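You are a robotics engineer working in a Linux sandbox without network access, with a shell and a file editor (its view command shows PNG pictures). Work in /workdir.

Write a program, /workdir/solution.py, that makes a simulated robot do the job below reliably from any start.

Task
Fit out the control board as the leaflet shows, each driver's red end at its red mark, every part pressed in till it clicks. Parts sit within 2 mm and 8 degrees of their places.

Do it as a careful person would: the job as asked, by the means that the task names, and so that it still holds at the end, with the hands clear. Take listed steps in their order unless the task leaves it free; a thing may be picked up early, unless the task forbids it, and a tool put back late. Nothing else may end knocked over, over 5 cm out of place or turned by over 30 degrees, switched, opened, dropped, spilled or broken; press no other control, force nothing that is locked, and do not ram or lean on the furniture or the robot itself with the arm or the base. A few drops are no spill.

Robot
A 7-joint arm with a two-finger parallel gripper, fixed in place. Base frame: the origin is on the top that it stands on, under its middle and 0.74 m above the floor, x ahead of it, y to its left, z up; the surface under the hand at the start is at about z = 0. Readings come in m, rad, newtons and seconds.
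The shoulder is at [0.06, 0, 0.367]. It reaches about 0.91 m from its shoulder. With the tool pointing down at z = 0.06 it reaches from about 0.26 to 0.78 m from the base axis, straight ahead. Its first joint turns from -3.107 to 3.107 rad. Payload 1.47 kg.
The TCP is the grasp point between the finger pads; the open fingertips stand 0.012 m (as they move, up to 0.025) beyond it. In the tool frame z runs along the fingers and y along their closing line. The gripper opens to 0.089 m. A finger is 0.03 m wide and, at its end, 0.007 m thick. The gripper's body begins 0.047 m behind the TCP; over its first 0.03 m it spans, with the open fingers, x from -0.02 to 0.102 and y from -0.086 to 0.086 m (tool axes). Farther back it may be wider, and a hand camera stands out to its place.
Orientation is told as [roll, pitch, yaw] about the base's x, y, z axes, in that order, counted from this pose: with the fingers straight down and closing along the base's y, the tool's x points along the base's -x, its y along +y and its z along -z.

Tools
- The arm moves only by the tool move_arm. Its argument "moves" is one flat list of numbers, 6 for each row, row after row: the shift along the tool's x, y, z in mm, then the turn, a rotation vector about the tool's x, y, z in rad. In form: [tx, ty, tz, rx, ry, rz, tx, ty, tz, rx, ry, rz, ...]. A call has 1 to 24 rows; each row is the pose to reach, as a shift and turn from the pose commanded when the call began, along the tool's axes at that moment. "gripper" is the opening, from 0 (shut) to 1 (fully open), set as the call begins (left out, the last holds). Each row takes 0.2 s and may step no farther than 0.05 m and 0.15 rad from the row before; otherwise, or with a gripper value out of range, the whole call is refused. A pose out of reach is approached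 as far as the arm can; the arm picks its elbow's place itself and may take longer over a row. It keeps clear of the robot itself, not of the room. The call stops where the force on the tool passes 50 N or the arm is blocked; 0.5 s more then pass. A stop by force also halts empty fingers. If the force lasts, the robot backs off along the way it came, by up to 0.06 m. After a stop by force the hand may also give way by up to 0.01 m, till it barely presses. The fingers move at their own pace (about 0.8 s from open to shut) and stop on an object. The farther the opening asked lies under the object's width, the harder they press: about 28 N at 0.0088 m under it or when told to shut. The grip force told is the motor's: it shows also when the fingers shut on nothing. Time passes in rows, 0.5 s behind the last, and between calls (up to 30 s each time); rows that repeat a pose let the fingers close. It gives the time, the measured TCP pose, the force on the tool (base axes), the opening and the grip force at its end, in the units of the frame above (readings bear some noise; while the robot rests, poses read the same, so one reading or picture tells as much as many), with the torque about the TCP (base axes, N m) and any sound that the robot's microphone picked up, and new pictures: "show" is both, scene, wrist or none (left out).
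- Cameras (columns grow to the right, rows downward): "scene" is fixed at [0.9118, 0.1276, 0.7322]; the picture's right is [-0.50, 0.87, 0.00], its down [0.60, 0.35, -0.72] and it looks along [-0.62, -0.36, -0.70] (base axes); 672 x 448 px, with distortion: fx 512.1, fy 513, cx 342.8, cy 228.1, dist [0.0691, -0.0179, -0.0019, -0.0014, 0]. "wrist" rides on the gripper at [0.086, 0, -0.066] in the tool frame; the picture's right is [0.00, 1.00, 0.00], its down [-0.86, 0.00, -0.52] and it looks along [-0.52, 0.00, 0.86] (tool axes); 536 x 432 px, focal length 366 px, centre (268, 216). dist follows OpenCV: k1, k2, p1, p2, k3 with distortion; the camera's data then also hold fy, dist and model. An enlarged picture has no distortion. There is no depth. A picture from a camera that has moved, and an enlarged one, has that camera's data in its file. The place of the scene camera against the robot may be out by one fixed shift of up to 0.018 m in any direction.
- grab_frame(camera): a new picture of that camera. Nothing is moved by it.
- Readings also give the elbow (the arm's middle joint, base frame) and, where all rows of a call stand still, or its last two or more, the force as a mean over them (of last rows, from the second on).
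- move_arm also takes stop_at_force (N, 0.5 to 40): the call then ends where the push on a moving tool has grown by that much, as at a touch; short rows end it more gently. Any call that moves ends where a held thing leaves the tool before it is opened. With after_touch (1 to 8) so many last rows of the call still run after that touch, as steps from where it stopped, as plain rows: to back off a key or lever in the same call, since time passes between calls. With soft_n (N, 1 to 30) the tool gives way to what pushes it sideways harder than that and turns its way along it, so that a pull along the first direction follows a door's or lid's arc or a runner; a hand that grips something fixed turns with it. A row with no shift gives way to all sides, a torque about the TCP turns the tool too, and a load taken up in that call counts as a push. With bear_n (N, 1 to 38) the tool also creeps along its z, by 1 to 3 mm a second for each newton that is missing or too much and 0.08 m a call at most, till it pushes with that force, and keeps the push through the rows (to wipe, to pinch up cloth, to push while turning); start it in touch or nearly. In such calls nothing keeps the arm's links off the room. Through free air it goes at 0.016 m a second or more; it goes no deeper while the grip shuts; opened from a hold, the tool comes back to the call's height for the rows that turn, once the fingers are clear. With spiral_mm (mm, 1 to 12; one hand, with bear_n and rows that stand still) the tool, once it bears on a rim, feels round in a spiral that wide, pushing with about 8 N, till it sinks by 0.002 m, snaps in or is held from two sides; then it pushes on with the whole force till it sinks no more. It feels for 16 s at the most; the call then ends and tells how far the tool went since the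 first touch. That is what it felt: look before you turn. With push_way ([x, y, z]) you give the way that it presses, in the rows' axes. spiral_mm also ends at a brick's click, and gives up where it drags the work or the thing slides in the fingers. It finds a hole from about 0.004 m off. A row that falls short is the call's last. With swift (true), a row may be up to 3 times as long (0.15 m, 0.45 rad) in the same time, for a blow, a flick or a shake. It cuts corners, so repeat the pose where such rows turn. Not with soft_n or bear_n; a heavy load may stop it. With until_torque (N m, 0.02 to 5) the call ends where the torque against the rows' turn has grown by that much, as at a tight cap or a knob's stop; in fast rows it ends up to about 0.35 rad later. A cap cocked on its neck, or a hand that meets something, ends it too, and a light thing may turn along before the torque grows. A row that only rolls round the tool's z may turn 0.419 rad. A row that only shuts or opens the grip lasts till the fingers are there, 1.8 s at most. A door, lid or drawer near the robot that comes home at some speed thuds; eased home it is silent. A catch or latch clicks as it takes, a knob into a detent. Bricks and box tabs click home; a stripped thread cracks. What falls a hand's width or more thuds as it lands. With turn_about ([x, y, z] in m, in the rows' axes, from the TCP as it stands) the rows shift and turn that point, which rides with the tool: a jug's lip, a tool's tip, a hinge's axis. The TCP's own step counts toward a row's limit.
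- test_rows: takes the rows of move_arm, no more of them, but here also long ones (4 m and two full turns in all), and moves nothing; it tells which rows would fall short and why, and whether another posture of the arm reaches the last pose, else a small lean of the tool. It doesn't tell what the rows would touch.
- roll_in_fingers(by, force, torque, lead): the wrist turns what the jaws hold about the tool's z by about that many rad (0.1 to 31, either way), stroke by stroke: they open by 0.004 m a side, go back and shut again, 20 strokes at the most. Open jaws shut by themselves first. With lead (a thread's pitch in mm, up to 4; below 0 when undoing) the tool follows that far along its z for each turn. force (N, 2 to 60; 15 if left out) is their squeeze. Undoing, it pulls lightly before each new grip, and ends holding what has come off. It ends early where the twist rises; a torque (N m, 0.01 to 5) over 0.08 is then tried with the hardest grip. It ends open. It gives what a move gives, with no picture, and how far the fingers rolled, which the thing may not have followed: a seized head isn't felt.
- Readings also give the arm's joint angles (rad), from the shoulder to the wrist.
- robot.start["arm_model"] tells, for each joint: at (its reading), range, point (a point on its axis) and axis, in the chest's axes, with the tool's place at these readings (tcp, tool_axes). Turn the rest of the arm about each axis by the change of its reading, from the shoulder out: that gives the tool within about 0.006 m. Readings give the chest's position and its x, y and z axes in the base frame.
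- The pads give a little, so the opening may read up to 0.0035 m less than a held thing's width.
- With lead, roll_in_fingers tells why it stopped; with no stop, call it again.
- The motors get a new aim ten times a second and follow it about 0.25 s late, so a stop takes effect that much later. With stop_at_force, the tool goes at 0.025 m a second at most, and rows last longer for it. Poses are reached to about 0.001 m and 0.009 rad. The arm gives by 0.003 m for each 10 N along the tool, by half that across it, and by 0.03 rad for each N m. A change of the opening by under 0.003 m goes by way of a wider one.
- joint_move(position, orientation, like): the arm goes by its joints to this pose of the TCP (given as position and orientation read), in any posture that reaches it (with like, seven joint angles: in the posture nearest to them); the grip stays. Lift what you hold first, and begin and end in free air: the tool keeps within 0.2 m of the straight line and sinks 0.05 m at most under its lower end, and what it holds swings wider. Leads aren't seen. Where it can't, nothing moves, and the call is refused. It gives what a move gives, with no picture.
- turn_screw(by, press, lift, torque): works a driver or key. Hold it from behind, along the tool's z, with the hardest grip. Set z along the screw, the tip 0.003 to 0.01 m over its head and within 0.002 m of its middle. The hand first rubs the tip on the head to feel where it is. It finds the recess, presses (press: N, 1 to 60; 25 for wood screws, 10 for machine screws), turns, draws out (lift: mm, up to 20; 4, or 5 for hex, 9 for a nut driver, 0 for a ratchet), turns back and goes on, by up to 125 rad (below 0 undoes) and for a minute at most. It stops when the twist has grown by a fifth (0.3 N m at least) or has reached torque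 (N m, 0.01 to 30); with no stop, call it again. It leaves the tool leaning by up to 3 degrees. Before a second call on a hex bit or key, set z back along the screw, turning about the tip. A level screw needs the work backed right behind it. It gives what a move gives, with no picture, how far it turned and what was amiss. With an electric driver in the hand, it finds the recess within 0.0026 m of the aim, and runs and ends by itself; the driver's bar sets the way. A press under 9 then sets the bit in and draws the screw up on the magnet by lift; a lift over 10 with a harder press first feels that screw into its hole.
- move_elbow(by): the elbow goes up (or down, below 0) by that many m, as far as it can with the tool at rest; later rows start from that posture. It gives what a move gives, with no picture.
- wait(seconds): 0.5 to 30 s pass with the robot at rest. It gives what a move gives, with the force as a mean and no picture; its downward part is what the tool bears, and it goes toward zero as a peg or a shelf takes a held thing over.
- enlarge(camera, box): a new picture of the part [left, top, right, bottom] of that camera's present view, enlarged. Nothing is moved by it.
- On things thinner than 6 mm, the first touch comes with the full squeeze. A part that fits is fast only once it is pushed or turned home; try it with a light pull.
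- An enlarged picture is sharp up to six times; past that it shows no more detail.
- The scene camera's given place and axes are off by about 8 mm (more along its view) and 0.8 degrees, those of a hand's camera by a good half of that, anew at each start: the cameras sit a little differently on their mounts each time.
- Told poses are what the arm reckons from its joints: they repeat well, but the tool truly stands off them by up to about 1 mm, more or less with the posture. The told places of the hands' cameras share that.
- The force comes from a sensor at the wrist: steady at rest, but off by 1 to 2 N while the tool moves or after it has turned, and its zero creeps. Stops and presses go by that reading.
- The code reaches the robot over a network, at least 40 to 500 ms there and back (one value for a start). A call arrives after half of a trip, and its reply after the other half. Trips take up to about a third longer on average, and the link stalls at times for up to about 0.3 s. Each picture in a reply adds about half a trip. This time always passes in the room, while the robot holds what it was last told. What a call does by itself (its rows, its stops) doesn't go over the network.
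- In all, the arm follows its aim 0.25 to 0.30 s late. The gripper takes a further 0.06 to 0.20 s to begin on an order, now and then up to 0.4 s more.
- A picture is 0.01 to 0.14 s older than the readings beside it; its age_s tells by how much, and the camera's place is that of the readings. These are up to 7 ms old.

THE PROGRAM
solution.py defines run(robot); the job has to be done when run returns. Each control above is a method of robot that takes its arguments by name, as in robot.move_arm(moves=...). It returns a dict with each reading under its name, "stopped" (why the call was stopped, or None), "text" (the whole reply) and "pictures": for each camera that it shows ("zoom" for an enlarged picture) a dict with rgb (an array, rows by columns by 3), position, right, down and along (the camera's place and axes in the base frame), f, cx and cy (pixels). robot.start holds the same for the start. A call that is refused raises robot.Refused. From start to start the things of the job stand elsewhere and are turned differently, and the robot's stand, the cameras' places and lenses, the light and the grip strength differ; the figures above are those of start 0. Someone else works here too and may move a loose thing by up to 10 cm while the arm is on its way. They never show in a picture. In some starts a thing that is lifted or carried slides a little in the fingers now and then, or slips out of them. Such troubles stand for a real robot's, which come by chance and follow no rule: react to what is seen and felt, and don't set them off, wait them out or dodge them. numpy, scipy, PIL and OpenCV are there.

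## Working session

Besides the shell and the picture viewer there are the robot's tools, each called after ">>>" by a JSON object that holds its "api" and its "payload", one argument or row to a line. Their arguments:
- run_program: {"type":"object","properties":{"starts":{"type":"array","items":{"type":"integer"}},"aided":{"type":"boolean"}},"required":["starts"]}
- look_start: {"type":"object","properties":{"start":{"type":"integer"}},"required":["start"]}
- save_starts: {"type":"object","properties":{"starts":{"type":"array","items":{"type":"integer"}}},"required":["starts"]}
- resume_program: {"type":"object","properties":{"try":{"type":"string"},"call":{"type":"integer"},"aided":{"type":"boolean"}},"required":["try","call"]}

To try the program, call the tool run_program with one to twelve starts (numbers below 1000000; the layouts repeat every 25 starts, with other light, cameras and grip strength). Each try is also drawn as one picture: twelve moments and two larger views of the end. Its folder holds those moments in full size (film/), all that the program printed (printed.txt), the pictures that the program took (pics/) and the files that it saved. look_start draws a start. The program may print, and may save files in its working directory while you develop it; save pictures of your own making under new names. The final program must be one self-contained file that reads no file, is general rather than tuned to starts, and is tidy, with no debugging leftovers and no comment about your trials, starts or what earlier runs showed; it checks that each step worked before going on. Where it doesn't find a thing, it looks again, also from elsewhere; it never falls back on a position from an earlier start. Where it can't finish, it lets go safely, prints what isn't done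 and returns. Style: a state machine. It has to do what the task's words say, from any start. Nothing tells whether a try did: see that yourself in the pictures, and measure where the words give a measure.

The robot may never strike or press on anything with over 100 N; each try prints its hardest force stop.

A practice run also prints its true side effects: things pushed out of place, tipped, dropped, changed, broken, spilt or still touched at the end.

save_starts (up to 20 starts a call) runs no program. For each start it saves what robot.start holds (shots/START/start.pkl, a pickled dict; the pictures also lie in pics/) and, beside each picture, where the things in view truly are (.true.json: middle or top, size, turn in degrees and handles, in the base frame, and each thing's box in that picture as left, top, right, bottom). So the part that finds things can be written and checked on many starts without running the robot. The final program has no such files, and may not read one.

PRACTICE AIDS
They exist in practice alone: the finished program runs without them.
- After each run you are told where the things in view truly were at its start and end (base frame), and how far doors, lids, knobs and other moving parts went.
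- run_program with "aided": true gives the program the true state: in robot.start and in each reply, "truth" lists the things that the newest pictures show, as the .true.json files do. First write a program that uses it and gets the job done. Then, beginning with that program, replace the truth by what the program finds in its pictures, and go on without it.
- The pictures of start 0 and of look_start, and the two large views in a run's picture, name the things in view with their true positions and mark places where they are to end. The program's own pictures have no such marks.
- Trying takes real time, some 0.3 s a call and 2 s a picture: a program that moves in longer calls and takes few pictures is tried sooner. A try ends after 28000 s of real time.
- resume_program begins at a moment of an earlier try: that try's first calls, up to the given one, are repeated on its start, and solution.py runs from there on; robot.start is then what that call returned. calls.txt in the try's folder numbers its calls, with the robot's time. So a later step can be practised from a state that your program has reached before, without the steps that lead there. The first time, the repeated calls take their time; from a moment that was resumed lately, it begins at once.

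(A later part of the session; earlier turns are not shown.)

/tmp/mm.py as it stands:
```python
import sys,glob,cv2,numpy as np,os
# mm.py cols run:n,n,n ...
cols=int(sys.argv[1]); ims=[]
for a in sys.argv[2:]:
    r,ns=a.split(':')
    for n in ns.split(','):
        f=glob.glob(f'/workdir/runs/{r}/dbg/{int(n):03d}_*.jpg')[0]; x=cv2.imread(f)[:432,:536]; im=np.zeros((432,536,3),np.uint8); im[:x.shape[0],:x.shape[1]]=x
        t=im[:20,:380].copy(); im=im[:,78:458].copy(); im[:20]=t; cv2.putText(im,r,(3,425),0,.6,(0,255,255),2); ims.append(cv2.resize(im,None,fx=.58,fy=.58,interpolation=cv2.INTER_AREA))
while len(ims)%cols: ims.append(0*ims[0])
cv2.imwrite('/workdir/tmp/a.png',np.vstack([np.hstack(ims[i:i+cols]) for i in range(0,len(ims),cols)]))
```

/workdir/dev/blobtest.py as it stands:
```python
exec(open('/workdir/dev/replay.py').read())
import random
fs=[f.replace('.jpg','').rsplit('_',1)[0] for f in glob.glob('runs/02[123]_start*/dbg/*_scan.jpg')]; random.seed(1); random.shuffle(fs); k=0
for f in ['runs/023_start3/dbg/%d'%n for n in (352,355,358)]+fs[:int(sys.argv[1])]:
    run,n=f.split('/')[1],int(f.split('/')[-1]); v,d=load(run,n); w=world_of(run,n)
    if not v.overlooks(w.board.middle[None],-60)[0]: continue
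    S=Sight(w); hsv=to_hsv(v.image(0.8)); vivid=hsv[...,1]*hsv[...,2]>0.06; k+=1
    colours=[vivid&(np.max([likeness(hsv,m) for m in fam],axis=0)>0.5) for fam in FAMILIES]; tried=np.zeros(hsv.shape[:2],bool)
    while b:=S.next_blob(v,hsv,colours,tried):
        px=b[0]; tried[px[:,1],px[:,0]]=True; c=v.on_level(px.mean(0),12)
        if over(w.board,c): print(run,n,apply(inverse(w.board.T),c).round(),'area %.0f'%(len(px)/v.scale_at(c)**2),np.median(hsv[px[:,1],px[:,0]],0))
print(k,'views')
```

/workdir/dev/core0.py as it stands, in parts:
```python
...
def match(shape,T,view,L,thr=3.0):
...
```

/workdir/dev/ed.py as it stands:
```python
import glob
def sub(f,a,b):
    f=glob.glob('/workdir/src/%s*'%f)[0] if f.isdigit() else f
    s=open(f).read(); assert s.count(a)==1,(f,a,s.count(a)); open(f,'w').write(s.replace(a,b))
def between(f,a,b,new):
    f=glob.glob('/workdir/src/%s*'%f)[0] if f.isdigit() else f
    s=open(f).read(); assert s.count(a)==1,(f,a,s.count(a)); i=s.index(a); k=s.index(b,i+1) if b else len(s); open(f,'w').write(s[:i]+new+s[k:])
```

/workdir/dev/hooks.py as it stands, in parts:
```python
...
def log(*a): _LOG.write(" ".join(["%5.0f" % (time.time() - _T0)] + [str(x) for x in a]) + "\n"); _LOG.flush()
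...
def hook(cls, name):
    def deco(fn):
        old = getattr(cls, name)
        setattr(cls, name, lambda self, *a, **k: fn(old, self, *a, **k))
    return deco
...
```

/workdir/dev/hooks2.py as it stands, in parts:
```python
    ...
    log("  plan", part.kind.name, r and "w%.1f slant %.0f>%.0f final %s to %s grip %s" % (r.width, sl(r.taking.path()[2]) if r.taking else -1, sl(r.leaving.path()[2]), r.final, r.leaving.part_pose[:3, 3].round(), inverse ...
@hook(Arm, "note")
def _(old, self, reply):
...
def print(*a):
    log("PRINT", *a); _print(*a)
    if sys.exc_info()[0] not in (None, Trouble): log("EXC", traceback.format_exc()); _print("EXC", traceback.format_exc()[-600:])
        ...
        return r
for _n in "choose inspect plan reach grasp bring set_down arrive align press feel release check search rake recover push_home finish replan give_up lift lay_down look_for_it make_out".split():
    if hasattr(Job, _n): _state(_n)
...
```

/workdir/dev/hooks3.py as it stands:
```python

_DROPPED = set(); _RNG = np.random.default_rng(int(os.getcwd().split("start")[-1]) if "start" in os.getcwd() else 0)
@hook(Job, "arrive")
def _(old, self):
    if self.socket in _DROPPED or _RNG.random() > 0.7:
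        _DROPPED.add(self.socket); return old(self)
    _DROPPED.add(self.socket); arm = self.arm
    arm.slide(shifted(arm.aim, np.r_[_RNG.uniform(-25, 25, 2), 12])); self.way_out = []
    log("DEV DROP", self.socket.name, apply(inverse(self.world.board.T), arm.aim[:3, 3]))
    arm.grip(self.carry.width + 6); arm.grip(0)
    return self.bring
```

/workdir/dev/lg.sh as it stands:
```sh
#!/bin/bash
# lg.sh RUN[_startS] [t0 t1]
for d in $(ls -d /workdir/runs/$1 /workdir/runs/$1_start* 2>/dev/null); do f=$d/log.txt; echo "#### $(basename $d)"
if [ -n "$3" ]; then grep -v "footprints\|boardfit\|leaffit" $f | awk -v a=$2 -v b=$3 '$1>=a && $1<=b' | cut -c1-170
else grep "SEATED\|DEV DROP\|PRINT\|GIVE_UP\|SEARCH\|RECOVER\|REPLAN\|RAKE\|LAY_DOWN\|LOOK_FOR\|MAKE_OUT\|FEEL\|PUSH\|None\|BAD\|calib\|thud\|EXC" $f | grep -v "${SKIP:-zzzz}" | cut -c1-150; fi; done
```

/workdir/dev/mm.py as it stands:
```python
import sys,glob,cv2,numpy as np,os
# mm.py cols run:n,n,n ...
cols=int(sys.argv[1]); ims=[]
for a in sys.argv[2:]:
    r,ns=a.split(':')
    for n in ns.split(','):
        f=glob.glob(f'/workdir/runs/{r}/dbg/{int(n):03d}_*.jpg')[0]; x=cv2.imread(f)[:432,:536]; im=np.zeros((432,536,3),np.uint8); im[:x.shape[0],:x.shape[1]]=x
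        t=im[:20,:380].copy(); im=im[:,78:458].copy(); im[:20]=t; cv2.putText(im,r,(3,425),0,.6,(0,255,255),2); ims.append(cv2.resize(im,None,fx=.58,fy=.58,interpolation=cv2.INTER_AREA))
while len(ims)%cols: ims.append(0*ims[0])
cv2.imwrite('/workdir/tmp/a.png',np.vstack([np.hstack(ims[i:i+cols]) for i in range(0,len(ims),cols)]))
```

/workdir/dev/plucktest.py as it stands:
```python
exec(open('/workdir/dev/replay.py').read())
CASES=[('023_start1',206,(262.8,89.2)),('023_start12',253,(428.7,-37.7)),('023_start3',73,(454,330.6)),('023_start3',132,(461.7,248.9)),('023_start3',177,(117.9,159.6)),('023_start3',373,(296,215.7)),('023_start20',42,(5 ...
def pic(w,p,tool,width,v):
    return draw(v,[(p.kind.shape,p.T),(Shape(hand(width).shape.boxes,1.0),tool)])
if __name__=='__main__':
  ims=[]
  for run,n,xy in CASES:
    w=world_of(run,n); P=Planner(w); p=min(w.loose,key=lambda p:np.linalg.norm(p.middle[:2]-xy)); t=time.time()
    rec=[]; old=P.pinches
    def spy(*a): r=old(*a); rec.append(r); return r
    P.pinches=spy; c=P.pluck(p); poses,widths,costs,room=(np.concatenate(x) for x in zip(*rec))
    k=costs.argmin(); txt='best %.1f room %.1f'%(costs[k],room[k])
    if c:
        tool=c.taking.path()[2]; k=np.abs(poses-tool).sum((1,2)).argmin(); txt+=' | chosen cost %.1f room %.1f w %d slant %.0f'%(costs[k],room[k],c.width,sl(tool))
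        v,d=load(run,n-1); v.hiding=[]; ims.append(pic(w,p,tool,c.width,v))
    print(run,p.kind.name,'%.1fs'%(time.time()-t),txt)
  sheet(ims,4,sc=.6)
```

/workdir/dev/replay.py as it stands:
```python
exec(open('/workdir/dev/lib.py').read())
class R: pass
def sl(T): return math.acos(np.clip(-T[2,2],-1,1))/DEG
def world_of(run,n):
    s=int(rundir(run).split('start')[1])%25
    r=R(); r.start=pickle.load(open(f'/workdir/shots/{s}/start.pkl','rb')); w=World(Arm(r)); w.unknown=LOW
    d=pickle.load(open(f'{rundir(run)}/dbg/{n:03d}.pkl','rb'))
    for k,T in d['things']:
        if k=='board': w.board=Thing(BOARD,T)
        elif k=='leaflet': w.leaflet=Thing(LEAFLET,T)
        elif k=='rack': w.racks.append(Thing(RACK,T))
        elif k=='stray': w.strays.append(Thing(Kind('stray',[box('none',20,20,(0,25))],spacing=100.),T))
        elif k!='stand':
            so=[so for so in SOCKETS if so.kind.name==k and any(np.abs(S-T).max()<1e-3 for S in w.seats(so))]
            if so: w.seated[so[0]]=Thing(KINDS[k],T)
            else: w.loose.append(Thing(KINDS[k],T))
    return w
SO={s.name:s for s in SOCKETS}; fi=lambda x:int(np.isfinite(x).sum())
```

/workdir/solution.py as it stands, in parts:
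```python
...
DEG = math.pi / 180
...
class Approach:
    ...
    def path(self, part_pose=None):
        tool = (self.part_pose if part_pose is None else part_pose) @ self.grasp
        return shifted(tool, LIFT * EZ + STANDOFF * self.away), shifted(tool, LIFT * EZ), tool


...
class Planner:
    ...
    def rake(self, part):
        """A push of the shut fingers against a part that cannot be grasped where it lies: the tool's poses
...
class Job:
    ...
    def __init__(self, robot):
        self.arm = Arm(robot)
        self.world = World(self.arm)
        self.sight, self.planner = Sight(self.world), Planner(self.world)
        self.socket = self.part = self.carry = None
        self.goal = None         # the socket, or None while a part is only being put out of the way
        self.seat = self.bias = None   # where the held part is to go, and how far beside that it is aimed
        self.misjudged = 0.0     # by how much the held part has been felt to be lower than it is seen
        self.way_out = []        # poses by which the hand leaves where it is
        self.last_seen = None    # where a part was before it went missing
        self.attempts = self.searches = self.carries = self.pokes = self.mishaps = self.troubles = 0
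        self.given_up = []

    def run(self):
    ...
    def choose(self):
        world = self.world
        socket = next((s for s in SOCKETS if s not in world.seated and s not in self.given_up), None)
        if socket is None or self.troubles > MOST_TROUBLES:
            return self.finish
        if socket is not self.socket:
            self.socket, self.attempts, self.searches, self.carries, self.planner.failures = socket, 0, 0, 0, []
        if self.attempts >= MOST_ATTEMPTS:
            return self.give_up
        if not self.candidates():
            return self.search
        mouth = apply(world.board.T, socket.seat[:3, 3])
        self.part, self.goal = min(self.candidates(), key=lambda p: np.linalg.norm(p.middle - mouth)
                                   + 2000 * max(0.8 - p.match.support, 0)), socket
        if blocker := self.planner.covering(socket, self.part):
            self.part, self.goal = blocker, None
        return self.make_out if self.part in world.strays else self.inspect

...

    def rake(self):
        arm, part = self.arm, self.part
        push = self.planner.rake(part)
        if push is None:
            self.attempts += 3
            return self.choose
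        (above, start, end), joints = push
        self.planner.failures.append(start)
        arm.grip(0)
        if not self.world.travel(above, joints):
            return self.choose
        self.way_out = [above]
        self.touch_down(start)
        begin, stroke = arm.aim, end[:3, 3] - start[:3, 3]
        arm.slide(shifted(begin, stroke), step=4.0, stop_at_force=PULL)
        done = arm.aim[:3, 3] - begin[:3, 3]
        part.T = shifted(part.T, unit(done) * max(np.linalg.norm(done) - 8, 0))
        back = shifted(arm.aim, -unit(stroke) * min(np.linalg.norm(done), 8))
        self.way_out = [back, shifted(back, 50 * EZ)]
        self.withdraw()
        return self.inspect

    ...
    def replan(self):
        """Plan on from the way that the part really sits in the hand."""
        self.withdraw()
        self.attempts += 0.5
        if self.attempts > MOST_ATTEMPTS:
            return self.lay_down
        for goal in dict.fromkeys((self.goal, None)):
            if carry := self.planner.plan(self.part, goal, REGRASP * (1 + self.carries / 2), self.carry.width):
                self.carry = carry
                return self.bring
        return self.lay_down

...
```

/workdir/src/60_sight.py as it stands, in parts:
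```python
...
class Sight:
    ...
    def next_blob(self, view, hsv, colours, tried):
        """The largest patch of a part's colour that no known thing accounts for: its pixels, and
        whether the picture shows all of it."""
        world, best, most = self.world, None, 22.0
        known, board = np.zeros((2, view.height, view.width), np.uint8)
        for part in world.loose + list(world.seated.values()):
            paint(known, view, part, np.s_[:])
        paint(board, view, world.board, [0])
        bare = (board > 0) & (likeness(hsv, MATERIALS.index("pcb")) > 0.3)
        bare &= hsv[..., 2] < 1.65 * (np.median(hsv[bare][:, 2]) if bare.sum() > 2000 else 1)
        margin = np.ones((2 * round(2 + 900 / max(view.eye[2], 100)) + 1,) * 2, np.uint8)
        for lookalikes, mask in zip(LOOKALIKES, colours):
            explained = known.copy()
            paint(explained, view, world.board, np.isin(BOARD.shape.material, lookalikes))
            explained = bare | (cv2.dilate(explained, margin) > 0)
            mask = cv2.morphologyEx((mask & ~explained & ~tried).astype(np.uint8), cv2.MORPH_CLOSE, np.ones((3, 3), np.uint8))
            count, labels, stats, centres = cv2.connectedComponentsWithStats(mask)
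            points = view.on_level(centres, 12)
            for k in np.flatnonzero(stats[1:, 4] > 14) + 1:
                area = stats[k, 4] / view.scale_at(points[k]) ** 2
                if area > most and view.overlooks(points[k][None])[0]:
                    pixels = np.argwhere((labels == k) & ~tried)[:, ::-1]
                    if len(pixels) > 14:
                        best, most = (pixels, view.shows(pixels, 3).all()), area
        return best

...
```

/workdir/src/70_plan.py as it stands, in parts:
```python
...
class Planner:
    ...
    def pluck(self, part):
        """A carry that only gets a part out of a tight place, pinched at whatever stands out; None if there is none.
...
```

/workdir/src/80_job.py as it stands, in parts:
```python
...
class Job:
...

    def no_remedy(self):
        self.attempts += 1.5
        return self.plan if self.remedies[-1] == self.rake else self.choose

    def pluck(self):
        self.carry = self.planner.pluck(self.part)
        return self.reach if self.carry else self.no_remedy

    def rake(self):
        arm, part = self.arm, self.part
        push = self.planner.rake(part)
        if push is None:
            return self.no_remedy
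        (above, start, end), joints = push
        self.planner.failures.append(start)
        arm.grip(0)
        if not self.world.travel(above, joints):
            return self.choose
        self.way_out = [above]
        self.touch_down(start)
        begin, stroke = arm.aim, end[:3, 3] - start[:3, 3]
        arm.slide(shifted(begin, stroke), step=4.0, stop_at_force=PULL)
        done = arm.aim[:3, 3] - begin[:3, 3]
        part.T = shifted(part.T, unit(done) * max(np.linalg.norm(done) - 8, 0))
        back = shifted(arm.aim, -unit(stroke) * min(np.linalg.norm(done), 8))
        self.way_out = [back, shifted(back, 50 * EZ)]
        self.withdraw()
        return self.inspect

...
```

```bash
cd /workdir; export OMP_NUM_THREADS=1 OPENBLAS_NUM_THREADS=1; cat > /tmp/e.py <<'E'
exec(open('/workdir/dev/ed.py').read())
sub('60','''        bare &= hsv[..., 2] < 1.65 * (np.median(hsv[bare][:, 2]) if bare.sum() > 2000 else 1)
''','''        if bare.sum() > 2000:   # a green plug is told from the bare board by being brighter
            bare &= hsv[..., 2] < max(1.65 * np.median(hsv[bare][:, 2]), 0.32)
''')
sub('80','''        self.given_up = []
''','''        self.given_up, self.stuck = [], []   # sockets, and places from which a part could not be got
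''')
sub('80','''                                   + 2000 * max(0.8 - p.match.support, 0)), socket''','''                                   + 2000 * max(0.8 - p.match.support, 0)
                                   + 1000 * any(np.linalg.norm(p.middle - place) < 10 for place in self.stuck)), socket''')
between('80','''    def no_remedy(self):''','''    def rake(self):''','''    def pluck(self):
        self.carry = self.planner.pluck(self.part)
        if self.carry:
            return self.reach
        self.attempts += 1
        self.stuck.append(self.part.middle)
        return self.choose

''')
sub('80','''            return self.no_remedy
''','''            self.attempts += 0.5
            return self.plan
''')
sub('/workdir/dev/hooks2.py','look_for_it make_out"','look_for_it make_out pluck"')
sub('/workdir/dev/hooks2.py','''@hook(Arm, "note")''','''@hook(Planner, "pluck")
def _(old, self, part):
    t = time.time(); r = old(self, part)
    log("  PLUCK plan", part.kind.name, r and "w%.1f slant %.0f" % (r.width, math.acos(np.clip(-r.taking.path()[2][2, 2], -1, 1)) / DEG), "%.1fs" % (time.time() - t)); return r
@hook(Arm, "note")''')
sub('/workdir/dev/lg.sh','SEATED','SEATED\\|PLUCK')
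E
python3 /tmp/e.py; ./build.sh "dev/hooks.py dev/hooks2.py dev/hooks3.py"; python3 -m pyflakes solution.py 2>/dev/null | grep -v "redefinition\|unused" | head; mkdir -p /tmp/x && cd /tmp/x && python3 -c "
import runpy; runpy.run_path('/workdir/solution.py'); print('ok')"; cat /workdir/build.sh; df -h /workdir | tail -1
```

```text
2429 solution.py
ok
#!/bin/bash
# usage: build.sh [extra dev file appended]
cat src/*.py $1 > solution.py; python3 -m py_compile solution.py && wc -l solution.py
/dev/vda        252G  8.7G   73G  11% /
```

>>> {"api": "run_program", "payload": {
  "starts": [1,3,12,20,10,23]
}}

```text
start 1: the program ran to its end; ended at 2448 s after 1227 calls; force stops 0; side effects: none; picture: runs/024_start1/film.png
truly, at the start (base frame, m): extruder driver middle [0.161, 0.275, 0.012], turned -88.0 degrees; axis driver middle [0.347, 0.219, 0.012], turned -26.0 degrees; extruder driver middle [0.287, 0.325, 0.012], turned -148.0 degrees; axis driver middle [0.224, 0.296, 0.02], turned -46.0 degrees; firmware stick middle [0.26, 0.258, 0.027], turned -46.0 degrees; narrow terminal plug middle [0.294, -0.093, 0.01], turned -119.0 degrees; wide terminal plug middle [0.34, -0.067, 0.01], turned 80.0 degrees; narrow terminal plug middle [0.633, -0.072, 0.01], turned -16.0 degrees; blade fuse middle [0.648, -0.122, 0.002], turned -155.0 degrees; bed relay middle [0.449, 0.042, 0.012], turned -94.0 degrees; blade fuse middle [0.572, 0.058, 0.002], turned 65.0 degrees; control board leaflet middle [0.477, 0.329, 0.133], turned -43.0 degrees; module rack middle [0.224, 0.296, 0.008], turned -46.0 degrees; module rack middle [0.11, 0.216, 0.008], turned -45.0 degrees
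truly, at the end (base frame, m): axis driver middle [0.31, 0.11, 0.025], turned -45.0 degrees; extruder driver middle [0.351, 0.069, 0.025], turned -45.0 degrees; axis driver middle [0.33, 0.09, 0.025], turned -45.0 degrees; extruder driver middle [0.371, 0.049, 0.025], turned -45.0 degrees; axis driver middle [0.289, 0.131, 0.025], turned -45.0 degrees; firmware stick middle [0.345, 0.023, 0.036], turned 135.0 degrees; narrow terminal plug middle [0.274, 0.056, 0.024], turned -45.0 degrees; wide terminal plug middle [0.274, 0.081, 0.022], turned 116.0 degrees; narrow terminal plug middle [0.297, 0.033, 0.024], turned -45.0 degrees; blade fuse middle [0.29, 0.083, 0.024], turned -45.0 degrees; bed relay middle [0.325, 0.007, 0.025], turned -46.0 degrees; blade fuse middle [0.295, 0.066, 0.013], turned -176.0 degrees; module rack middle [0.527, -0.046, 0.008], turned -45.0 degrees; module rack middle [0.456, -0.131, 0.008], turned -45.0 degrees; control board leaflet middle [0.477, 0.329, 0.133], turned -43.0 degrees
Trouble: the part has slipped out of the fingers.
Trouble: the part has slipped out of the fingers.
Trouble: the part has slipped out of the fingers.
Trouble: the part has slipped out of the fingers.
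Trouble: the fingers did not close on the part.
Trouble: the part has slipped out of the fingers.
Trouble: the fingers did not close on the part.
Trouble: the fingers did not close on the part.
Trouble: the fingers did not close on the part.
Trouble: the fingers did not close on the part.
Trouble: the fingers did not close on the part.
Trouble: the fingers did not close on the part.
Trouble: the fingers did not close on the part.
Trouble: the fingers did not close on the part.
Trouble: the part has slipped out of the fingers.
Trouble: the part has slipped out of the fingers.
Trouble: the fingers did not close on the part.
Trouble: the fingers did not close on the part.
Trouble: the fingers did not close on the part.
Not done: 10 A, 24 V IN.

start 3: the program ran to its end; ended at 2107 s after 1203 calls; force stops 0; side effects: none; picture: runs/024_start3/film.png
truly, at the start (base frame, m): axis driver middle [0.277, 0.585, 0.012], turned 168.0 degrees; extruder driver middle [0.17, 0.327, 0.012], turned 16.0 degrees; axis driver middle [0.313, 0.37, 0.012], turned 64.0 degrees; extruder driver middle [0.488, 0.524, 0.012], turned -80.0 degrees; axis driver middle [0.422, 0.361, 0.012], turned 164.0 degrees; firmware stick middle [0.37, 0.371, 0.027], turned -94.0 degrees; narrow terminal plug middle [0.331, -0.133, 0.01], turned 80.0 degrees; wide terminal plug middle [0.439, 0.046, 0.01], turned 44.0 degrees; narrow terminal plug middle [0.422, 0.292, 0.01], turned 71.0 degrees; blade fuse middle [0.232, 0.324, 0.008], turned -166.0 degrees; bed relay middle [0.407, 0.151, 0.012], turned -93.0 degrees; blade fuse middle [0.24, -0.138, 0.002], turned 33.0 degrees; module rack middle [0.23, 0.475, 0.008], turned -90.0 degrees; output pulley middle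 [0.25, 0.665, 0.007], turned -90.0 degrees; module rack middle [0.373, 0.423, 0.008], turned -94.0 degrees
truly, at the end (base frame, m): axis driver middle [0.297, 0.23, 0.025], turned -90.0 degrees; extruder driver middle [0.297, 0.201, 0.025], turned -90.0 degrees; axis driver middle [0.297, 0.288, 0.025], turned -90.0 degrees; extruder driver middle [0.297, 0.172, 0.025], turned -90.0 degrees; axis driver middle [0.297, 0.259, 0.025], turned -90.0 degrees; firmware stick middle [0.26, 0.172, 0.036], turned -91.0 degrees; narrow terminal plug middle [0.234, 0.246, 0.024], turned -90.0 degrees; wide terminal plug middle [0.233, 0.285, 0.024], turned -90.0 degrees; narrow terminal plug middle [0.234, 0.213, 0.024], turned -90.0 degrees; blade fuse middle [0.264, 0.254, 0.024], turned -90.0 degrees; bed relay middle [0.235, 0.175, 0.025], turned -90.0 degrees; blade fuse middle [0.275, 0.302, 0.014], turned -55.0 degrees; control board leaflet middle [0.596, 0.221, 0.133], turned -90.0 degrees; module rack middle [0.373, 0.423, 0.008], turned -94.0 degrees; module rack middle [0.34, -0.005, 0.008], turned -90.0 degrees
Trouble: the part has slipped out of the fingers.
Trouble: the part has slipped out of the fingers.
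Trouble: the part has slipped out of the fingers.
Trouble: the part has slipped out of the fingers.
Trouble: the part has slipped out of the fingers.
Trouble: the hand met something on its way.
Trouble: the part has slipped out of the fingers.
Trouble: the fingers did not close on the part.
Trouble: the fingers did not close on the part.
Trouble: the fingers did not close on the part.
Trouble: the fingers did not close on the part.
Trouble: the fingers did not close on the part.
Trouble: the fingers did not close on the part.
Trouble: the fingers did not close on the part.
Trouble: the fingers did not close on the part.
Trouble: the part has slipped out of the fingers.
Trouble: the part has slipped out of the fingers.
Trouble: the part has slipped out of the fingers.
Trouble: the part has slipped out of the fingers.
Trouble: the part has slipped out of the fingers.
Not done: 10 A.

start 12: the program ran to its end; ended at 1736 s after 1043 calls; force stops 0; side effects: none; picture: runs/024_start12/film.png
truly, at the start (base frame, m): axis driver middle [0.229, 0.068, 0.02], turned -58.0 degrees; extruder driver middle [0.257, 0.024, 0.02], turned 122.0 degrees; axis driver middle [0.223, -0.048, 0.012], turned 165.0 degrees; extruder driver middle [0.269, 0.263, 0.012], turned -50.0 degrees; axis driver middle [0.385, 0.047, 0.012], turned -107.0 degrees; firmware stick middle [0.423, 0.086, 0.027], turned -41.0 degrees; narrow terminal plug middle [0.633, -0.081, 0.01], turned -85.0 degrees; wide terminal plug middle [0.804, -0.174, 0.01], turned 106.0 degrees; narrow terminal plug middle [0.532, 0.025, 0.01], turned 96.0 degrees; blade fuse middle [0.497, -0.138, 0.015], turned -123.0 degrees; bed relay middle [0.579, -0.003, 0.012], turned -10.0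 degrees; blade fuse middle [0.464, -0.239, 0.002], turned 90.0 degrees; module rack middle [0.384, 0.12, 0.008], turned -41.0 degrees; control board leaflet middle [0.682, 0.1, 0.133], turned -42.0 degrees; module rack middle [0.257, 0.024, 0.008], turned -58.0 degrees; module rack middle [0.668, -0.188, 0.008], turned -45.0 degrees
truly, at the end (base frame, m): axis driver middle [0.451, -0.031, 0.025], turned -45.0 degrees; extruder driver middle [0.492, -0.072, 0.025], turned -45.0 degrees; axis driver middle [0.472, -0.052, 0.025], turned -45.0 degrees; extruder driver middle [0.513, -0.093, 0.025], turned -45.0 degrees; axis driver middle [0.431, -0.011, 0.025], turned -45.0 degrees; firmware stick middle [0.487, -0.119, 0.036], turned 135.0 degrees; narrow terminal plug middle [0.415, -0.085, 0.024], turned -45.0 degrees; wide terminal plug middle [0.388, -0.058, 0.024], turned -45.0 degrees; narrow terminal plug middle [0.439, -0.109, 0.024], turned -45.0 degrees; blade fuse middle [0.392, -0.039, 0.013], turned 137.0 degrees; bed relay middle [0.467, -0.134, 0.025], turned -45.0 degrees; blade fuse middle [0.408, -0.034, 0.024], turned 135.0 degrees; control board leaflet middle [0.682, 0.1, 0.133], turned -42.0 degrees; module rack middle [0.597, -0.272, 0.008], turned -45.0 degrees; module rack middle [0.668, -0.188, 0.008], turned -45.0 degrees
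Trouble: the part has slipped out of the fingers.
Trouble: the part has slipped out of the fingers.
Trouble: the part has slipped out of the fingers.
Trouble: the part has slipped out of the fingers.
Trouble: the part has slipped out of the fingers.
Trouble: the fingers did not close on the part.
Trouble: the fingers did not close on the part.
Trouble: the fingers did not close on the part.
Trouble: the part is no longer between the fingers.
Trouble: the part is no longer between the fingers.
Trouble: the fingers did not close on the part.
Trouble: the fingers did not close on the part.
Trouble: the part has slipped out of the fingers.
Trouble: the part has slipped out of the fingers.
Trouble: the part has slipped out of the fingers.
Not done: 20 A.

start 20: the program ran to its end; ended at 2507 s after 1456 calls; force stops 0; side effects: none; picture: runs/024_start20/film.png
truly, at the start (base frame, m): axis driver middle [0.414, -0.026, 0.012], turned -28.0 degrees; extruder driver middle [0.278, -0.103, 0.012], turned -110.0 degrees; axis driver middle [0.389, -0.208, 0.012], turned -121.0 degrees; extruder driver middle [0.299, 0.072, 0.012], turned -156.0 degrees; axis driver middle [0.475, -0.079, 0.012], turned 101.0 degrees; firmware stick middle [0.462, 0.01, 0.027], turned -60.0 degrees; narrow terminal plug middle [0.723, -0.207, 0.01], turned 74.0 degrees; wide terminal plug middle [0.496, -0.404, 0.01], turned -32.0 degrees; narrow terminal plug middle [0.622, -0.305, 0.01], turned -36.0 degrees; blade fuse middle [0.595, -0.079, 0.002], turned 27.0 degrees; bed relay middle [0.42, -0.417, 0.012], turned -112.0 degrees; blade fuse middle [0.596, -0.165, 0.002], turned 44.0 degrees; module rack middle [0.436, 0.055, 0.008], turned -60.0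 degrees; hand wheel middle [0.29, 0.226, 0.016], turned -5.0 degrees; module rack middle [0.322, -0.067, 0.008], turned -45.0 degrees; control board leaflet middle [0.721, 0.011, 0.133], turned -46.0 degrees
truly, at the end (base frame, m): axis driver middle [0.369, -0.292, 0.009], turned -178.0 degrees; extruder driver middle [0.563, -0.214, 0.025], turned -45.0 degrees; axis driver middle [0.501, -0.152, 0.025], turned -45.0 degrees; extruder driver middle [0.583, -0.234, 0.025], turned -45.0 degrees; axis driver middle [0.522, -0.173, 0.025], turned -45.0 degrees; firmware stick middle [0.557, -0.261, 0.036], turned -46.0 degrees; narrow terminal plug middle [0.486, -0.227, 0.024], turned -45.0 degrees; wide terminal plug middle [0.472, -0.192, 0.02], turned -45.0 degrees; narrow terminal plug middle [0.51, -0.25, 0.024], turned -45.0 degrees; blade fuse middle [0.502, -0.2, 0.025], turned -45.0 degrees; bed relay middle [0.537, -0.276, 0.025], turned -45.0 degrees; blade fuse middle [0.478, -0.176, 0.024], turned -45.0 degrees; control board leaflet middle [0.721, 0.011, 0.133], turned -46.0 degrees; module rack middle [0.322, -0.067, 0.008], turned -45.0 degrees; module rack middle [0.668, -0.414, 0.008], turned -45.0 degrees
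Trouble: the part has slipped out of the fingers.
Trouble: the part has slipped out of the fingers.
Trouble: the part has slipped out of the fingers.
Trouble: the part has slipped out of the fingers.
Trouble: the part has slipped out of the fingers.
Trouble: the part is no longer between the fingers.
Trouble: the part has slipped out of the fingers.
Trouble: the part has slipped out of the fingers.
Trouble: the part has slipped out of the fingers.
Trouble: the part has slipped out of the fingers.
Trouble: the fingers did not close on the part.
Trouble: the arm did not get through (the held thing left the tool; the commanded pose is now the measured one).
Not done: Z, 24 V IN.

start 10: the program ran to its end; ended at 1899 s after 1046 calls; force stops 0; side effects: none; picture: runs/024_start10/film.png
truly, at the start (base frame, m): axis driver middle [0.231, 0.004, 0.02], turned -68.0 degrees; extruder driver middle [0.251, -0.044, 0.02], turned 112.0 degrees; axis driver middle [0.484, 0.08, 0.012], turned 177.0 degrees; extruder driver middle [0.49, 0.179, 0.012], turned -130.0 degrees; axis driver middle [0.457, 0.143, 0.012], turned 56.0 degrees; firmware stick middle [0.443, 0.037, 0.027], turned -45.0 degrees; narrow terminal plug middle [0.755, -0.348, 0.01], turned -124.0 degrees; wide terminal plug middle [0.666, -0.159, 0.01], turned 34.0 degrees; narrow terminal plug middle [0.431, -0.394, 0.01], turned 33.0 degrees; blade fuse middle [0.397, -0.161, 0.002], turned 133.0 degrees; bed relay middle [0.558, -0.056, 0.015], turned 116.0 degrees; blade fuse middle [0.644, -0.115, 0.002], turned 137.0 degrees; module rack middle [0.407, 0.074, 0.008], turned -45.0 degrees; module rack middle [0.251, -0.044, 0.008], turned -68.0 degrees
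truly, at the end (base frame, m): axis driver middle [0.542, -0.122, 0.025], turned -45.0 degrees; extruder driver middle [0.583, -0.163, 0.025], turned -45.0 degrees; axis driver middle [0.501, -0.081, 0.025], turned -45.0 degrees; extruder driver middle [0.563, -0.143, 0.025], turned -45.0 degrees; axis driver middle [0.522, -0.102, 0.025], turned -45.0 degrees; firmware stick middle [0.557, -0.19, 0.036], turned 135.0 degrees; narrow terminal plug middle [0.509, -0.179, 0.024], turned -45.0 degrees; wide terminal plug middle [0.459, -0.128, 0.024], turned -45.0 degrees; narrow terminal plug middle [0.486, -0.156, 0.024], turned -45.0 degrees; blade fuse middle [0.502, -0.129, 0.024], turned 135.0 degrees; bed relay middle [0.537, -0.205, 0.025], turned -45.0 degrees; blade fuse middle [0.478, -0.105, 0.024], turned 135.0 degrees; control board leaflet middle [0.752, -0.015, 0.133], turned -36.0 degrees; module rack middle [0.668, -0.343, 0.008], turned -45.0 degrees; module rack middle [0.739, -0.258, 0.008], turned -45.0 degrees
Trouble: the arm did not get through (the held thing left the tool; the commanded pose is now the measured one).
Trouble: the part has slipped out of the fingers.
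Trouble: the part has slipped out of the fingers.
Trouble: the arm did not get through (the held thing left the tool; the commanded pose is now the measured one).
Trouble: the part has slipped out of the fingers.
Trouble: the part is no longer between the fingers.
Trouble: the part has slipped out of the fingers.
Trouble: the part has slipped out of the fingers.
Trouble: the part has slipped out of the fingers.
All parts are fitted.

start 23: the program ran to its end; ended at 2705 s after 1488 calls; force stops 0; side effects: none; picture: runs/024_start23/film.png
truly, at the start (base frame, m): axis driver middle [0.181, -0.146, 0.012], turned 70.0 degrees; extruder driver middle [0.056, -0.321, 0.012], turned 33.0 degrees; axis driver middle [0.27, -0.348, 0.012], turned 174.0 degrees; extruder driver middle [0.375, -0.139, 0.012], turned -78.0 degrees; axis driver middle [0.321, -0.267, 0.012], turned 32.0 degrees; firmware stick middle [0.245, -0.272, 0.027], turned -86.0 degrees; narrow terminal plug middle [0.274, -0.426, 0.01], turned -135.0 degrees; wide terminal plug middle [0.291, -0.479, 0.01], turned 111.0 degrees; narrow terminal plug middle [0.329, -0.568, 0.01], turned -56.0 degrees; blade fuse middle [0.25, -0.539, 0.002], turned -121.0 degrees; bed relay middle [0.321, -0.432, 0.012], turned 168.0 degrees; blade fuse middle [-0.054, -0.685, 0.002], turned -97.0 degrees; control board leaflet middle [0.464, -0.412, 0.133], turned -88.0 degrees; module rack middle [0.241, -0.22, 0.008], turned -86.0 degrees; module rack middle [0.13, -0.175, 0.008], turned -90.0 degrees; hand wheel middle [0.315, 0.055, 0.016], turned -50.0 degrees
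truly, at the end (base frame, m): axis driver middle [0.197, -0.391, 0.025], turned -90.0 degrees; extruder driver middle [0.197, -0.449, 0.025], turned -90.0 degrees; axis driver middle [0.197, -0.362, 0.025], turned -90.0 degrees; extruder driver middle [0.197, -0.478, 0.025], turned -90.0 degrees; axis driver middle [0.197, -0.42, 0.025], turned -90.0 degrees; firmware stick middle [0.16, -0.478, 0.036], turned 90.0 degrees; narrow terminal plug middle [0.133, -0.438, 0.028], turned -92.0 degrees; wide terminal plug middle [0.134, -0.365, 0.024], turned -90.0 degrees; narrow terminal plug middle [0.133, -0.404, 0.024], turned -90.0 degrees; blade fuse middle [0.164, -0.396, 0.024], turned 90.0 degrees; bed relay middle [0.154, -0.419, 0.018], turned -179.0 degrees; blade fuse middle [0.164, -0.363, 0.024], turned -90.0 degrees; module rack middle [0.13, -0.665, 0.008], turned -90.0 degrees; module rack middle [0.24, -0.655, 0.008], turned -90.0 degrees; control board leaflet middle [0.464, -0.412, 0.133], turned -88.0 degrees
Trouble: the part has slipped out of the fingers.
Trouble: the part has slipped out of the fingers.
Trouble: the arm did not get through (the held thing left the tool; the commanded pose is now the measured one).
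Trouble: the part has slipped out of the fingers.
Trouble: the part has slipped out of the fingers.
Trouble: the part has slipped out of the fingers.
Trouble: the part has slipped out of the fingers.
Trouble: the arm did not get through (the held thing left the tool; the commanded pose is now the measured one).
Trouble: the part has slipped out of the fingers.
Trouble: the part has slipped out of the fingers.
Trouble: the fingers did not close on the part.
Trouble: the fingers did not close on the part.
Trouble: the part has slipped out of the fingers.
Trouble: the part has slipped out of the fingers.
Trouble: the part has slipped out of the fingers.
Trouble: the fingers did not close on the part.
Trouble: the fingers did not close on the part.
Trouble: the fingers did not close on the part.
Trouble: the fingers did not close on the part.
Trouble: the fingers did not close on the part.
Trouble: the fingers did not close on the part.
Trouble: the fingers did not close on the part.
Trouble: the fingers did not close on the part.
Trouble: the fingers did not close on the part.
Not done: RELAY.
```

```bash
cd /workdir
for s in 1 3 12 20 10 23; do echo "### $s"; grep "DEV DROP\|PLUCK plan\|GIVE_UP\|== RAKE\|did not close\|no longer\|met some\|LAY_DOWN\|SEATED" runs/024_start$s/log.txt | sed -E 's/^ *[0-9]+ +//; s/DEV DROP ([A-Za-z0-9 ]+) \[.*/\nDROP \1:/; s/PLUCK plan [a-z ]+ (w[0-9]+).0 slant ([0-9]+).*/P(\1,\2)/; s/PLUCK plan.*None.*/P(none)/; s/PRINT Trouble: the fingers did not.*/x/; s/PRINT Trouble: the part is no.*/gone/; s/PRINT Trouble: the hand met.*/met/; s/== RAKE.*/r/; s/== LAY_DOWN.*/LAY/; s/== GIVE_UP.*/GIVEUP/; s/SEATED.* (True|False)/ok\1/' | tr '\n' ' ' | sed 's/ DROP/\nDROP/g'; echo; done
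```

```text
### 1

DROP X: r P(w24,9) LAY okTrue okTrue 
DROP Z: r P(w29,14) LAY okTrue 
DROP E0: r P(w26,10) LAY okTrue okTrue 
DROP 20 A: r P(w19,23) x r P(w12,21) LAY okTrue 
DROP 10 A: r P(w19,21) x r P(w17,22) x r P(w17,25) x r P(w23,23) x r P(w20,42) x r P(w14,20) x r P(w15,18) x r P(w10,11) x r GIVEUP 
DROP HOT END: r P(w19,22) r P(w19,17) LAY okTrue okTrue 
DROP 24 V IN: r P(w23,12) x r P(w23,25) x r P(w25,16) x GIVEUP okTrue okTrue 
### 3

DROP X: okTrue 
DROP Y: okTrue 
DROP Z: okTrue 
DROP E0: okTrue 
DROP E1: okTrue met okTrue 
DROP 10 A: r P(w23,2) x r P(w25,11) x r P(w13,4) x r P(w14,5) x r P(w15,13) x r P(w14,13) x r P(w23,11) x r P(w16,4) x GIVEUP 
DROP HOT END: okTrue 
DROP FAN: okTrue 
DROP 24 V IN: okTrue 
DROP RELAY: okTrue 
DROP USB: okTrue 
### 12

DROP X: okTrue 
DROP Y: r P(w29,4) LAY okTrue 
DROP Z: okTrue okTrue 
DROP E1: okTrue 
DROP 20 A: r P(w20,25) x r P(w19,44) x r P(w19,41) x r P(w19,36) gone r P(w19,40) gone r P(w19,38) r P(w19,35) x GIVEUP r P(w13,9) x 
DROP 10 A: r P(w19,27) LAY okTrue 
DROP HOT END: okTrue okTrue r okTrue 
DROP RELAY: okTrue okTrue 
### 20

DROP X: okTrue 
DROP Y: r P(w18,7) LAY okTrue r P(w15,2) LAY r P(w15,0) LAY r P(w15,6) LAY r P(w15,14) LAY r P(w15,1) LAY r GIVEUP 
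DROP E0: okTrue 
DROP E1: r okTrue 
DROP 20 A: LAY okTrue r okTrue okTrue gone 
DROP FAN: okTrue 
DROP 24 V IN: r P(w20,16) r P(w27,1) GIVEUP 
DROP RELAY: okTrue 
DROP USB: r P(w44,9) r P(w34,4) x r P(w44,11) LAY okTrue 
### 10
okTrue 
DROP Y: okTrue 
DROP Z: okTrue LAY okTrue 
DROP E1: gone okTrue 
DROP 20 A: okTrue okTrue okTrue 
DROP FAN: r P(w21,7) LAY okTrue okTrue 
DROP RELAY: okTrue okTrue 
### 23

DROP X: okTrue 
DROP Y: r P(w15,1) LAY okTrue 
DROP Z: r P(w24,10) LAY okTrue 
DROP E0: okTrue 
DROP E1: okTrue 
DROP 20 A: r P(w15,0) LAY okTrue 
DROP 10 A: r P(w18,45) x r P(w17,8) x okTrue 
DROP HOT END: okTrue okTrue 
DROP 24 V IN: okTrue 
DROP RELAY: r P(w25,20) x r P(w22,23) x r P(w14,20) x r P(w23,32) x r P(w20,48) x r P(w13,20) x r P(w13,48) x r P(w20,43) x r P(w15,31) x GIVEUP okTrue 
```

```bash
cd /workdir; show(){ awk -v k="DEV DROP $2" 'index($0,k){f=1} f{print} f&&/GIVE_UP/{exit}' runs/024_start$1/log.txt | grep -v "footpr\|boardfit\|scan:\|== \|  plan .* None\|PRINT" | cut -c1-128 | head -${3:-30}; }; show 3 "10 A" 28; echo; show 23 RELAY 26; echo; show 12 "20 A" 22
```

```text
 1263 DEV DROP 10 A [-68.7   18.4  114.91]
 1274   #308 id red fuse mid [279.4 304.   13.8] yaw -28 tilt 79 q 0.88 s 0.91 (free 0.88 0.91 low 10.6) FREE d 324 6.7s
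 1280   #310 id red fuse mid [279.7 304.7  13.9] yaw -28 tilt 79 q 0.84 s 0.90 (free 0.84 0.90 low 10.7) FREE d 180 3.1s
 1291   PLUCK plan red fuse w23.0 slant 2 6.4s
 1299   refit #312 q 0.87 s 0.85 [-0.27 -0.18 -0.88 | 0.1 -0.3 0.4]
 1301   refit #313 q 0.83 s 0.78 [0.09 0.40 -0.72 | -0.1 0.0 -0.2]
 1304    ! t1322 [281.1 317.7  46.9] F [ 0.1 -0.5 -0.2] stopped in row 3: the held thing left the tool; the commanded pose is no
 1309   #314 id red fuse mid [279.8 304.2  14.2] yaw -50 tilt 82 q 0.86 s 0.87 (free 0.86 0.87 low 11.1) FREE d 177 2.2s
 1319   PLUCK plan red fuse w25.0 slant 11 4.7s
 1326   refit #316 q 0.85 s 0.83 [-0.11 0.55 -0.19 | 0.8 0.4 0.3]
 1329   refit #317 q 0.76 s 0.88 [0.23 0.26 -0.04 | -0.1 0.2 -0.0]
 1332    ! t1348 [280.6 311.1  49.3] F [-0.3  0.  -0.3] stopped in row 3: the held thing left the tool; the commanded pose is no
 1337   #318 id red fuse mid [275.3 304.9  14.3] yaw -56 tilt 83 q 0.86 s 0.88 (free 0.86 0.88 low 10.9) FREE d 181 2.5s
 1346   PLUCK plan red fuse w13.0 slant 4 4.6s
 1352   refit #320 q 0.90 s 0.89 [-0.53 -0.09 -0.14 | 0.1 -0.1 0.0]
 1354   refit #321 q 0.80 s 0.83 [0.39 0.03 -0.70 | 0.2 0.2 -0.2]
 1355    ! t1371 [269.4 323.9  41.5] F [0.2 0.4 0.5] mean force: [0.46, 0.31, 0.31] stopped in row 3: the held thing left the to
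 1362   #322 id red fuse mid [274.7 302.4  14.1] yaw -54 tilt 82 q 0.87 s 0.86 (free 0.87 0.86 low 11.0) FREE d 181 2.0s
 1374   PLUCK plan red fuse w14.0 slant 5 8.0s
 1380   refit #324 q 0.85 s 0.78 [0.12 -0.41 0.22 | -0.8 0.9 -0.0]
 1382   refit #325 q 0.83 s 0.75 [-0.06 -0.13 -0.08 | 0.2 -0.1 0.1]
 1390   #326 id red fuse mid [274.4 302.7  13.7] yaw 130 tilt 81 q 0.82 s 0.84 (free 0.82 0.84 low 10.5) FREE d 180 2.3s
 1404   PLUCK plan red fuse w15.0 slant 13 9.4s
 1409   refit #328 q 0.77 s 0.64 [0.10 0.30 -0.84 | -0.5 0.3 0.4]
 1411   refit #329 q 0.74 s 0.73 [-0.29 0.63 -0.24 | -0.3 0.0 0.3]
 1422   #330 id red fuse mid [274.5 302.7  14. ] yaw -50 tilt 81 q 0.82 s 0.84 (free 0.82 0.84 low 10.8) FREE d 179 5.6s
 1434   PLUCK plan red fuse w14.0 slant 13 4.9s
 1439   refit #332 q 0.89 s 0.86 [-0.61 0.46 0.16 | -0.6 -0.3 0.2]

 2190 DEV DROP RELAY [ 37.77 -21.83 109.74]
 2197   #730 id relay mid [ 157.  -420.6   17.3] yaw 178 tilt 84 q 0.86 s 0.87 (free 0.86 0.87 low 10.1) FREE d 324 2.9s
 2202   #732 id relay mid [ 157.2 -420.6   17.3] yaw 178 tilt 83 q 0.85 s 0.87 (free 0.85 0.87 low 10.1) FREE d 168 2.5s
 2208   PLUCK plan relay w25.0 slant 20 4.8s
 2213   refit #734 q 0.84 s 0.83 [0.14 -0.17 0.18 | 0.2 -0.2 -0.2]
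 2215   refit #735 q 0.82 s 0.85 [0.08 0.13 0.01 | -0.1 -0.3 0.0]
 2218    fingers 0.0 -> 2.7 F [ 2.7  1.1 11. ]
 2226   #736 id relay mid [ 154.  -418.6   17.2] yaw 178 tilt 85 q 0.87 s 0.82 (free 0.87 0.82 low 10.0) FREE d 164 2.6s
 2231   PLUCK plan relay w22.0 slant 23 3.9s
 2236   refit #738 q 0.68 s 0.65 [0.27 0.35 -0.06 | 0.5 0.7 -0.0]
 2238   refit #739 q 0.46 s 0.59 [0.59 0.34 0.64 | -0.7 -0.3 0.1]
 2246   #740 id relay mid [ 152.4 -418.9   16. ] yaw -179 tilt 84 q 0.87 s 0.88 (free 0.87 0.88 low 8.8) FREE d 167 2.7s
 2252   PLUCK plan relay w14.0 slant 20 4.9s
 2258   refit #742 q 0.86 s 0.80 [0.81 -0.35 1.33 | 0.8 -0.9 0.1]
 2260   refit #743 q 0.80 s 0.81 [0.20 -0.15 -0.34 | -0.6 -0.3 0.2]
 2261    ! t2451 [ 166.5 -436.6   49.6] F [ 0.1 -1.   0.5] mean force: [0.24, -1.86, 1.55] stopped in row 2: the held thing left
 2267   #744 id relay mid [ 153.7 -419.4   16.9] yaw -179 tilt 85 q 0.85 s 0.80 (free 0.85 0.80 low 9.6) FREE d 167 2.3s
 2273   PLUCK plan relay w23.0 slant 32 4.6s
 2276   refit #746 q 0.87 s 0.82 [0.12 -0.02 0.48 | -0.2 0.7 -0.2]
 2278   refit #747 q 0.84 s 0.86 [-0.02 0.06 -0.16 | -0.0 -0.0 0.0]
 2280    ! t2475 [ 168.9 -423.8   53.5] F [0.5 0.2 1.4] mean force: [2.0, -0.69, 3.07] stopped in row 3: the held thing left the
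 2287   #748 id relay mid [ 153.5 -420.    16.5] yaw -175 tilt 83 q 0.80 s 0.79 (free 0.80 0.79 low 9.0) FREE d 165 3.8s
 2294   PLUCK plan relay w20.0 slant 48 5.0s
 2299   refit #750 q 0.89 s 0.83 [-1.11 -0.10 0.58 | -0.5 0.9 -0.1]
 2302   refit #751 q 0.79 s 0.74 [0.26 0.20 0.38 | 0.7 0.4 0.0]
 2304    ! t2510 [ 151.  -428.9   56. ] F [ 0.3 -1.   0.8] stopped in row 3: the held thing left the tool; the commanded pose is

  912 DEV DROP 20 A [-25.34  -0.21 114.02]
  923   #203 id yellow fuse mid [415.2 -60.2  18.4] yaw -70 tilt 117 q 0.85 s 0.94 (free 0.85 0.94 low 11.7) FREE d 319 6.5s
  932   #205 id yellow fuse mid [415.  -60.   17.9] yaw 110 tilt 117 q 0.87 s 0.94 (free 0.87 0.94 low 11.2) FREE d 168 6.3s
  940   PLUCK plan yellow fuse w20.0 slant 25 5.1s
  945   refit #207 q 0.90 s 0.89 [-0.69 0.07 -0.07 | -0.1 -0.2 -0.1]
  947   refit #208 q 0.87 s 0.89 [0.18 -0.13 0.06 | -0.1 -0.1 0.0]
  949    fingers 0.0 -> 5.3 F [-0.5  0.8  5.1]
  958   #209 id yellow fuse mid [405.  -52.4  13.2] yaw 136 tilt 87 q 0.94 s 0.94 (free 0.94 0.94 low 10.8) FREE d 174 3.6s
  967   PLUCK plan yellow fuse w19.0 slant 44 5.5s
  973   refit #211 q 0.87 s 0.82 [0.73 0.49 0.74 | 0.6 -0.1 0.0]
  974   refit #212 q 0.92 s 0.93 [0.06 -0.50 -0.23 | 0.1 0.1 0.0]
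  976    ! t903 [411.1 -48.   51. ] F [0.3 0.4 0.1] stopped in row 3: the held thing left the tool; the commanded pose is now th
  982   #213 id yellow fuse mid [399.7 -48.9  13.8] yaw -45 tilt 88 q 0.94 s 0.91 (free 0.94 0.91 low 11.4) FREE d 171 2.0s
  986   PLUCK plan yellow fuse w19.0 slant 41 3.0s
  991   refit #215 q 0.86 s 0.89 [1.20 0.43 -1.01 | 0.2 0.2 0.2]
  993   refit #216 q 0.07 s 0.74 [0.19 -0.19 -0.36 | 0.1 0.0 0.1]
  995    ! t929 [406.2 -43.5  49. ] F [0.8 0.  0.3] stopped in row 3: the held thing left the tool; the commanded pose is now th
 1000   #217 id yellow fuse mid [398.  -45.6  13.4] yaw -42 tilt 88 q 0.82 s 0.82 (free 0.82 0.82 low 11.1) FREE d 171 2.2s
 1005   PLUCK plan yellow fuse w19.0 slant 36 3.8s
 1010   refit #219 q 0.25 s 0.75 [-0.73 0.11 -0.51 | -0.1 -0.1 0.1]
 1012   refit #220 q 0.00 s 0.00 [0.00 0.00 0.00 | 0.0 0.0 0.0]
 1021   #221 id yellow fuse mid [392.7 -50.3  12.9] yaw 137 tilt 93 q 0.81 s 0.89 (free 0.81 0.89 low 9.6) FREE d 173 5.5s
```

```bash
cd /workdir; python3 dev/mm.py 5 024_start3:310,313,318,321,330 024_start23:732,735,736,739,748 024_start12:205,208,209,212,213
```

```text
(no output)
```

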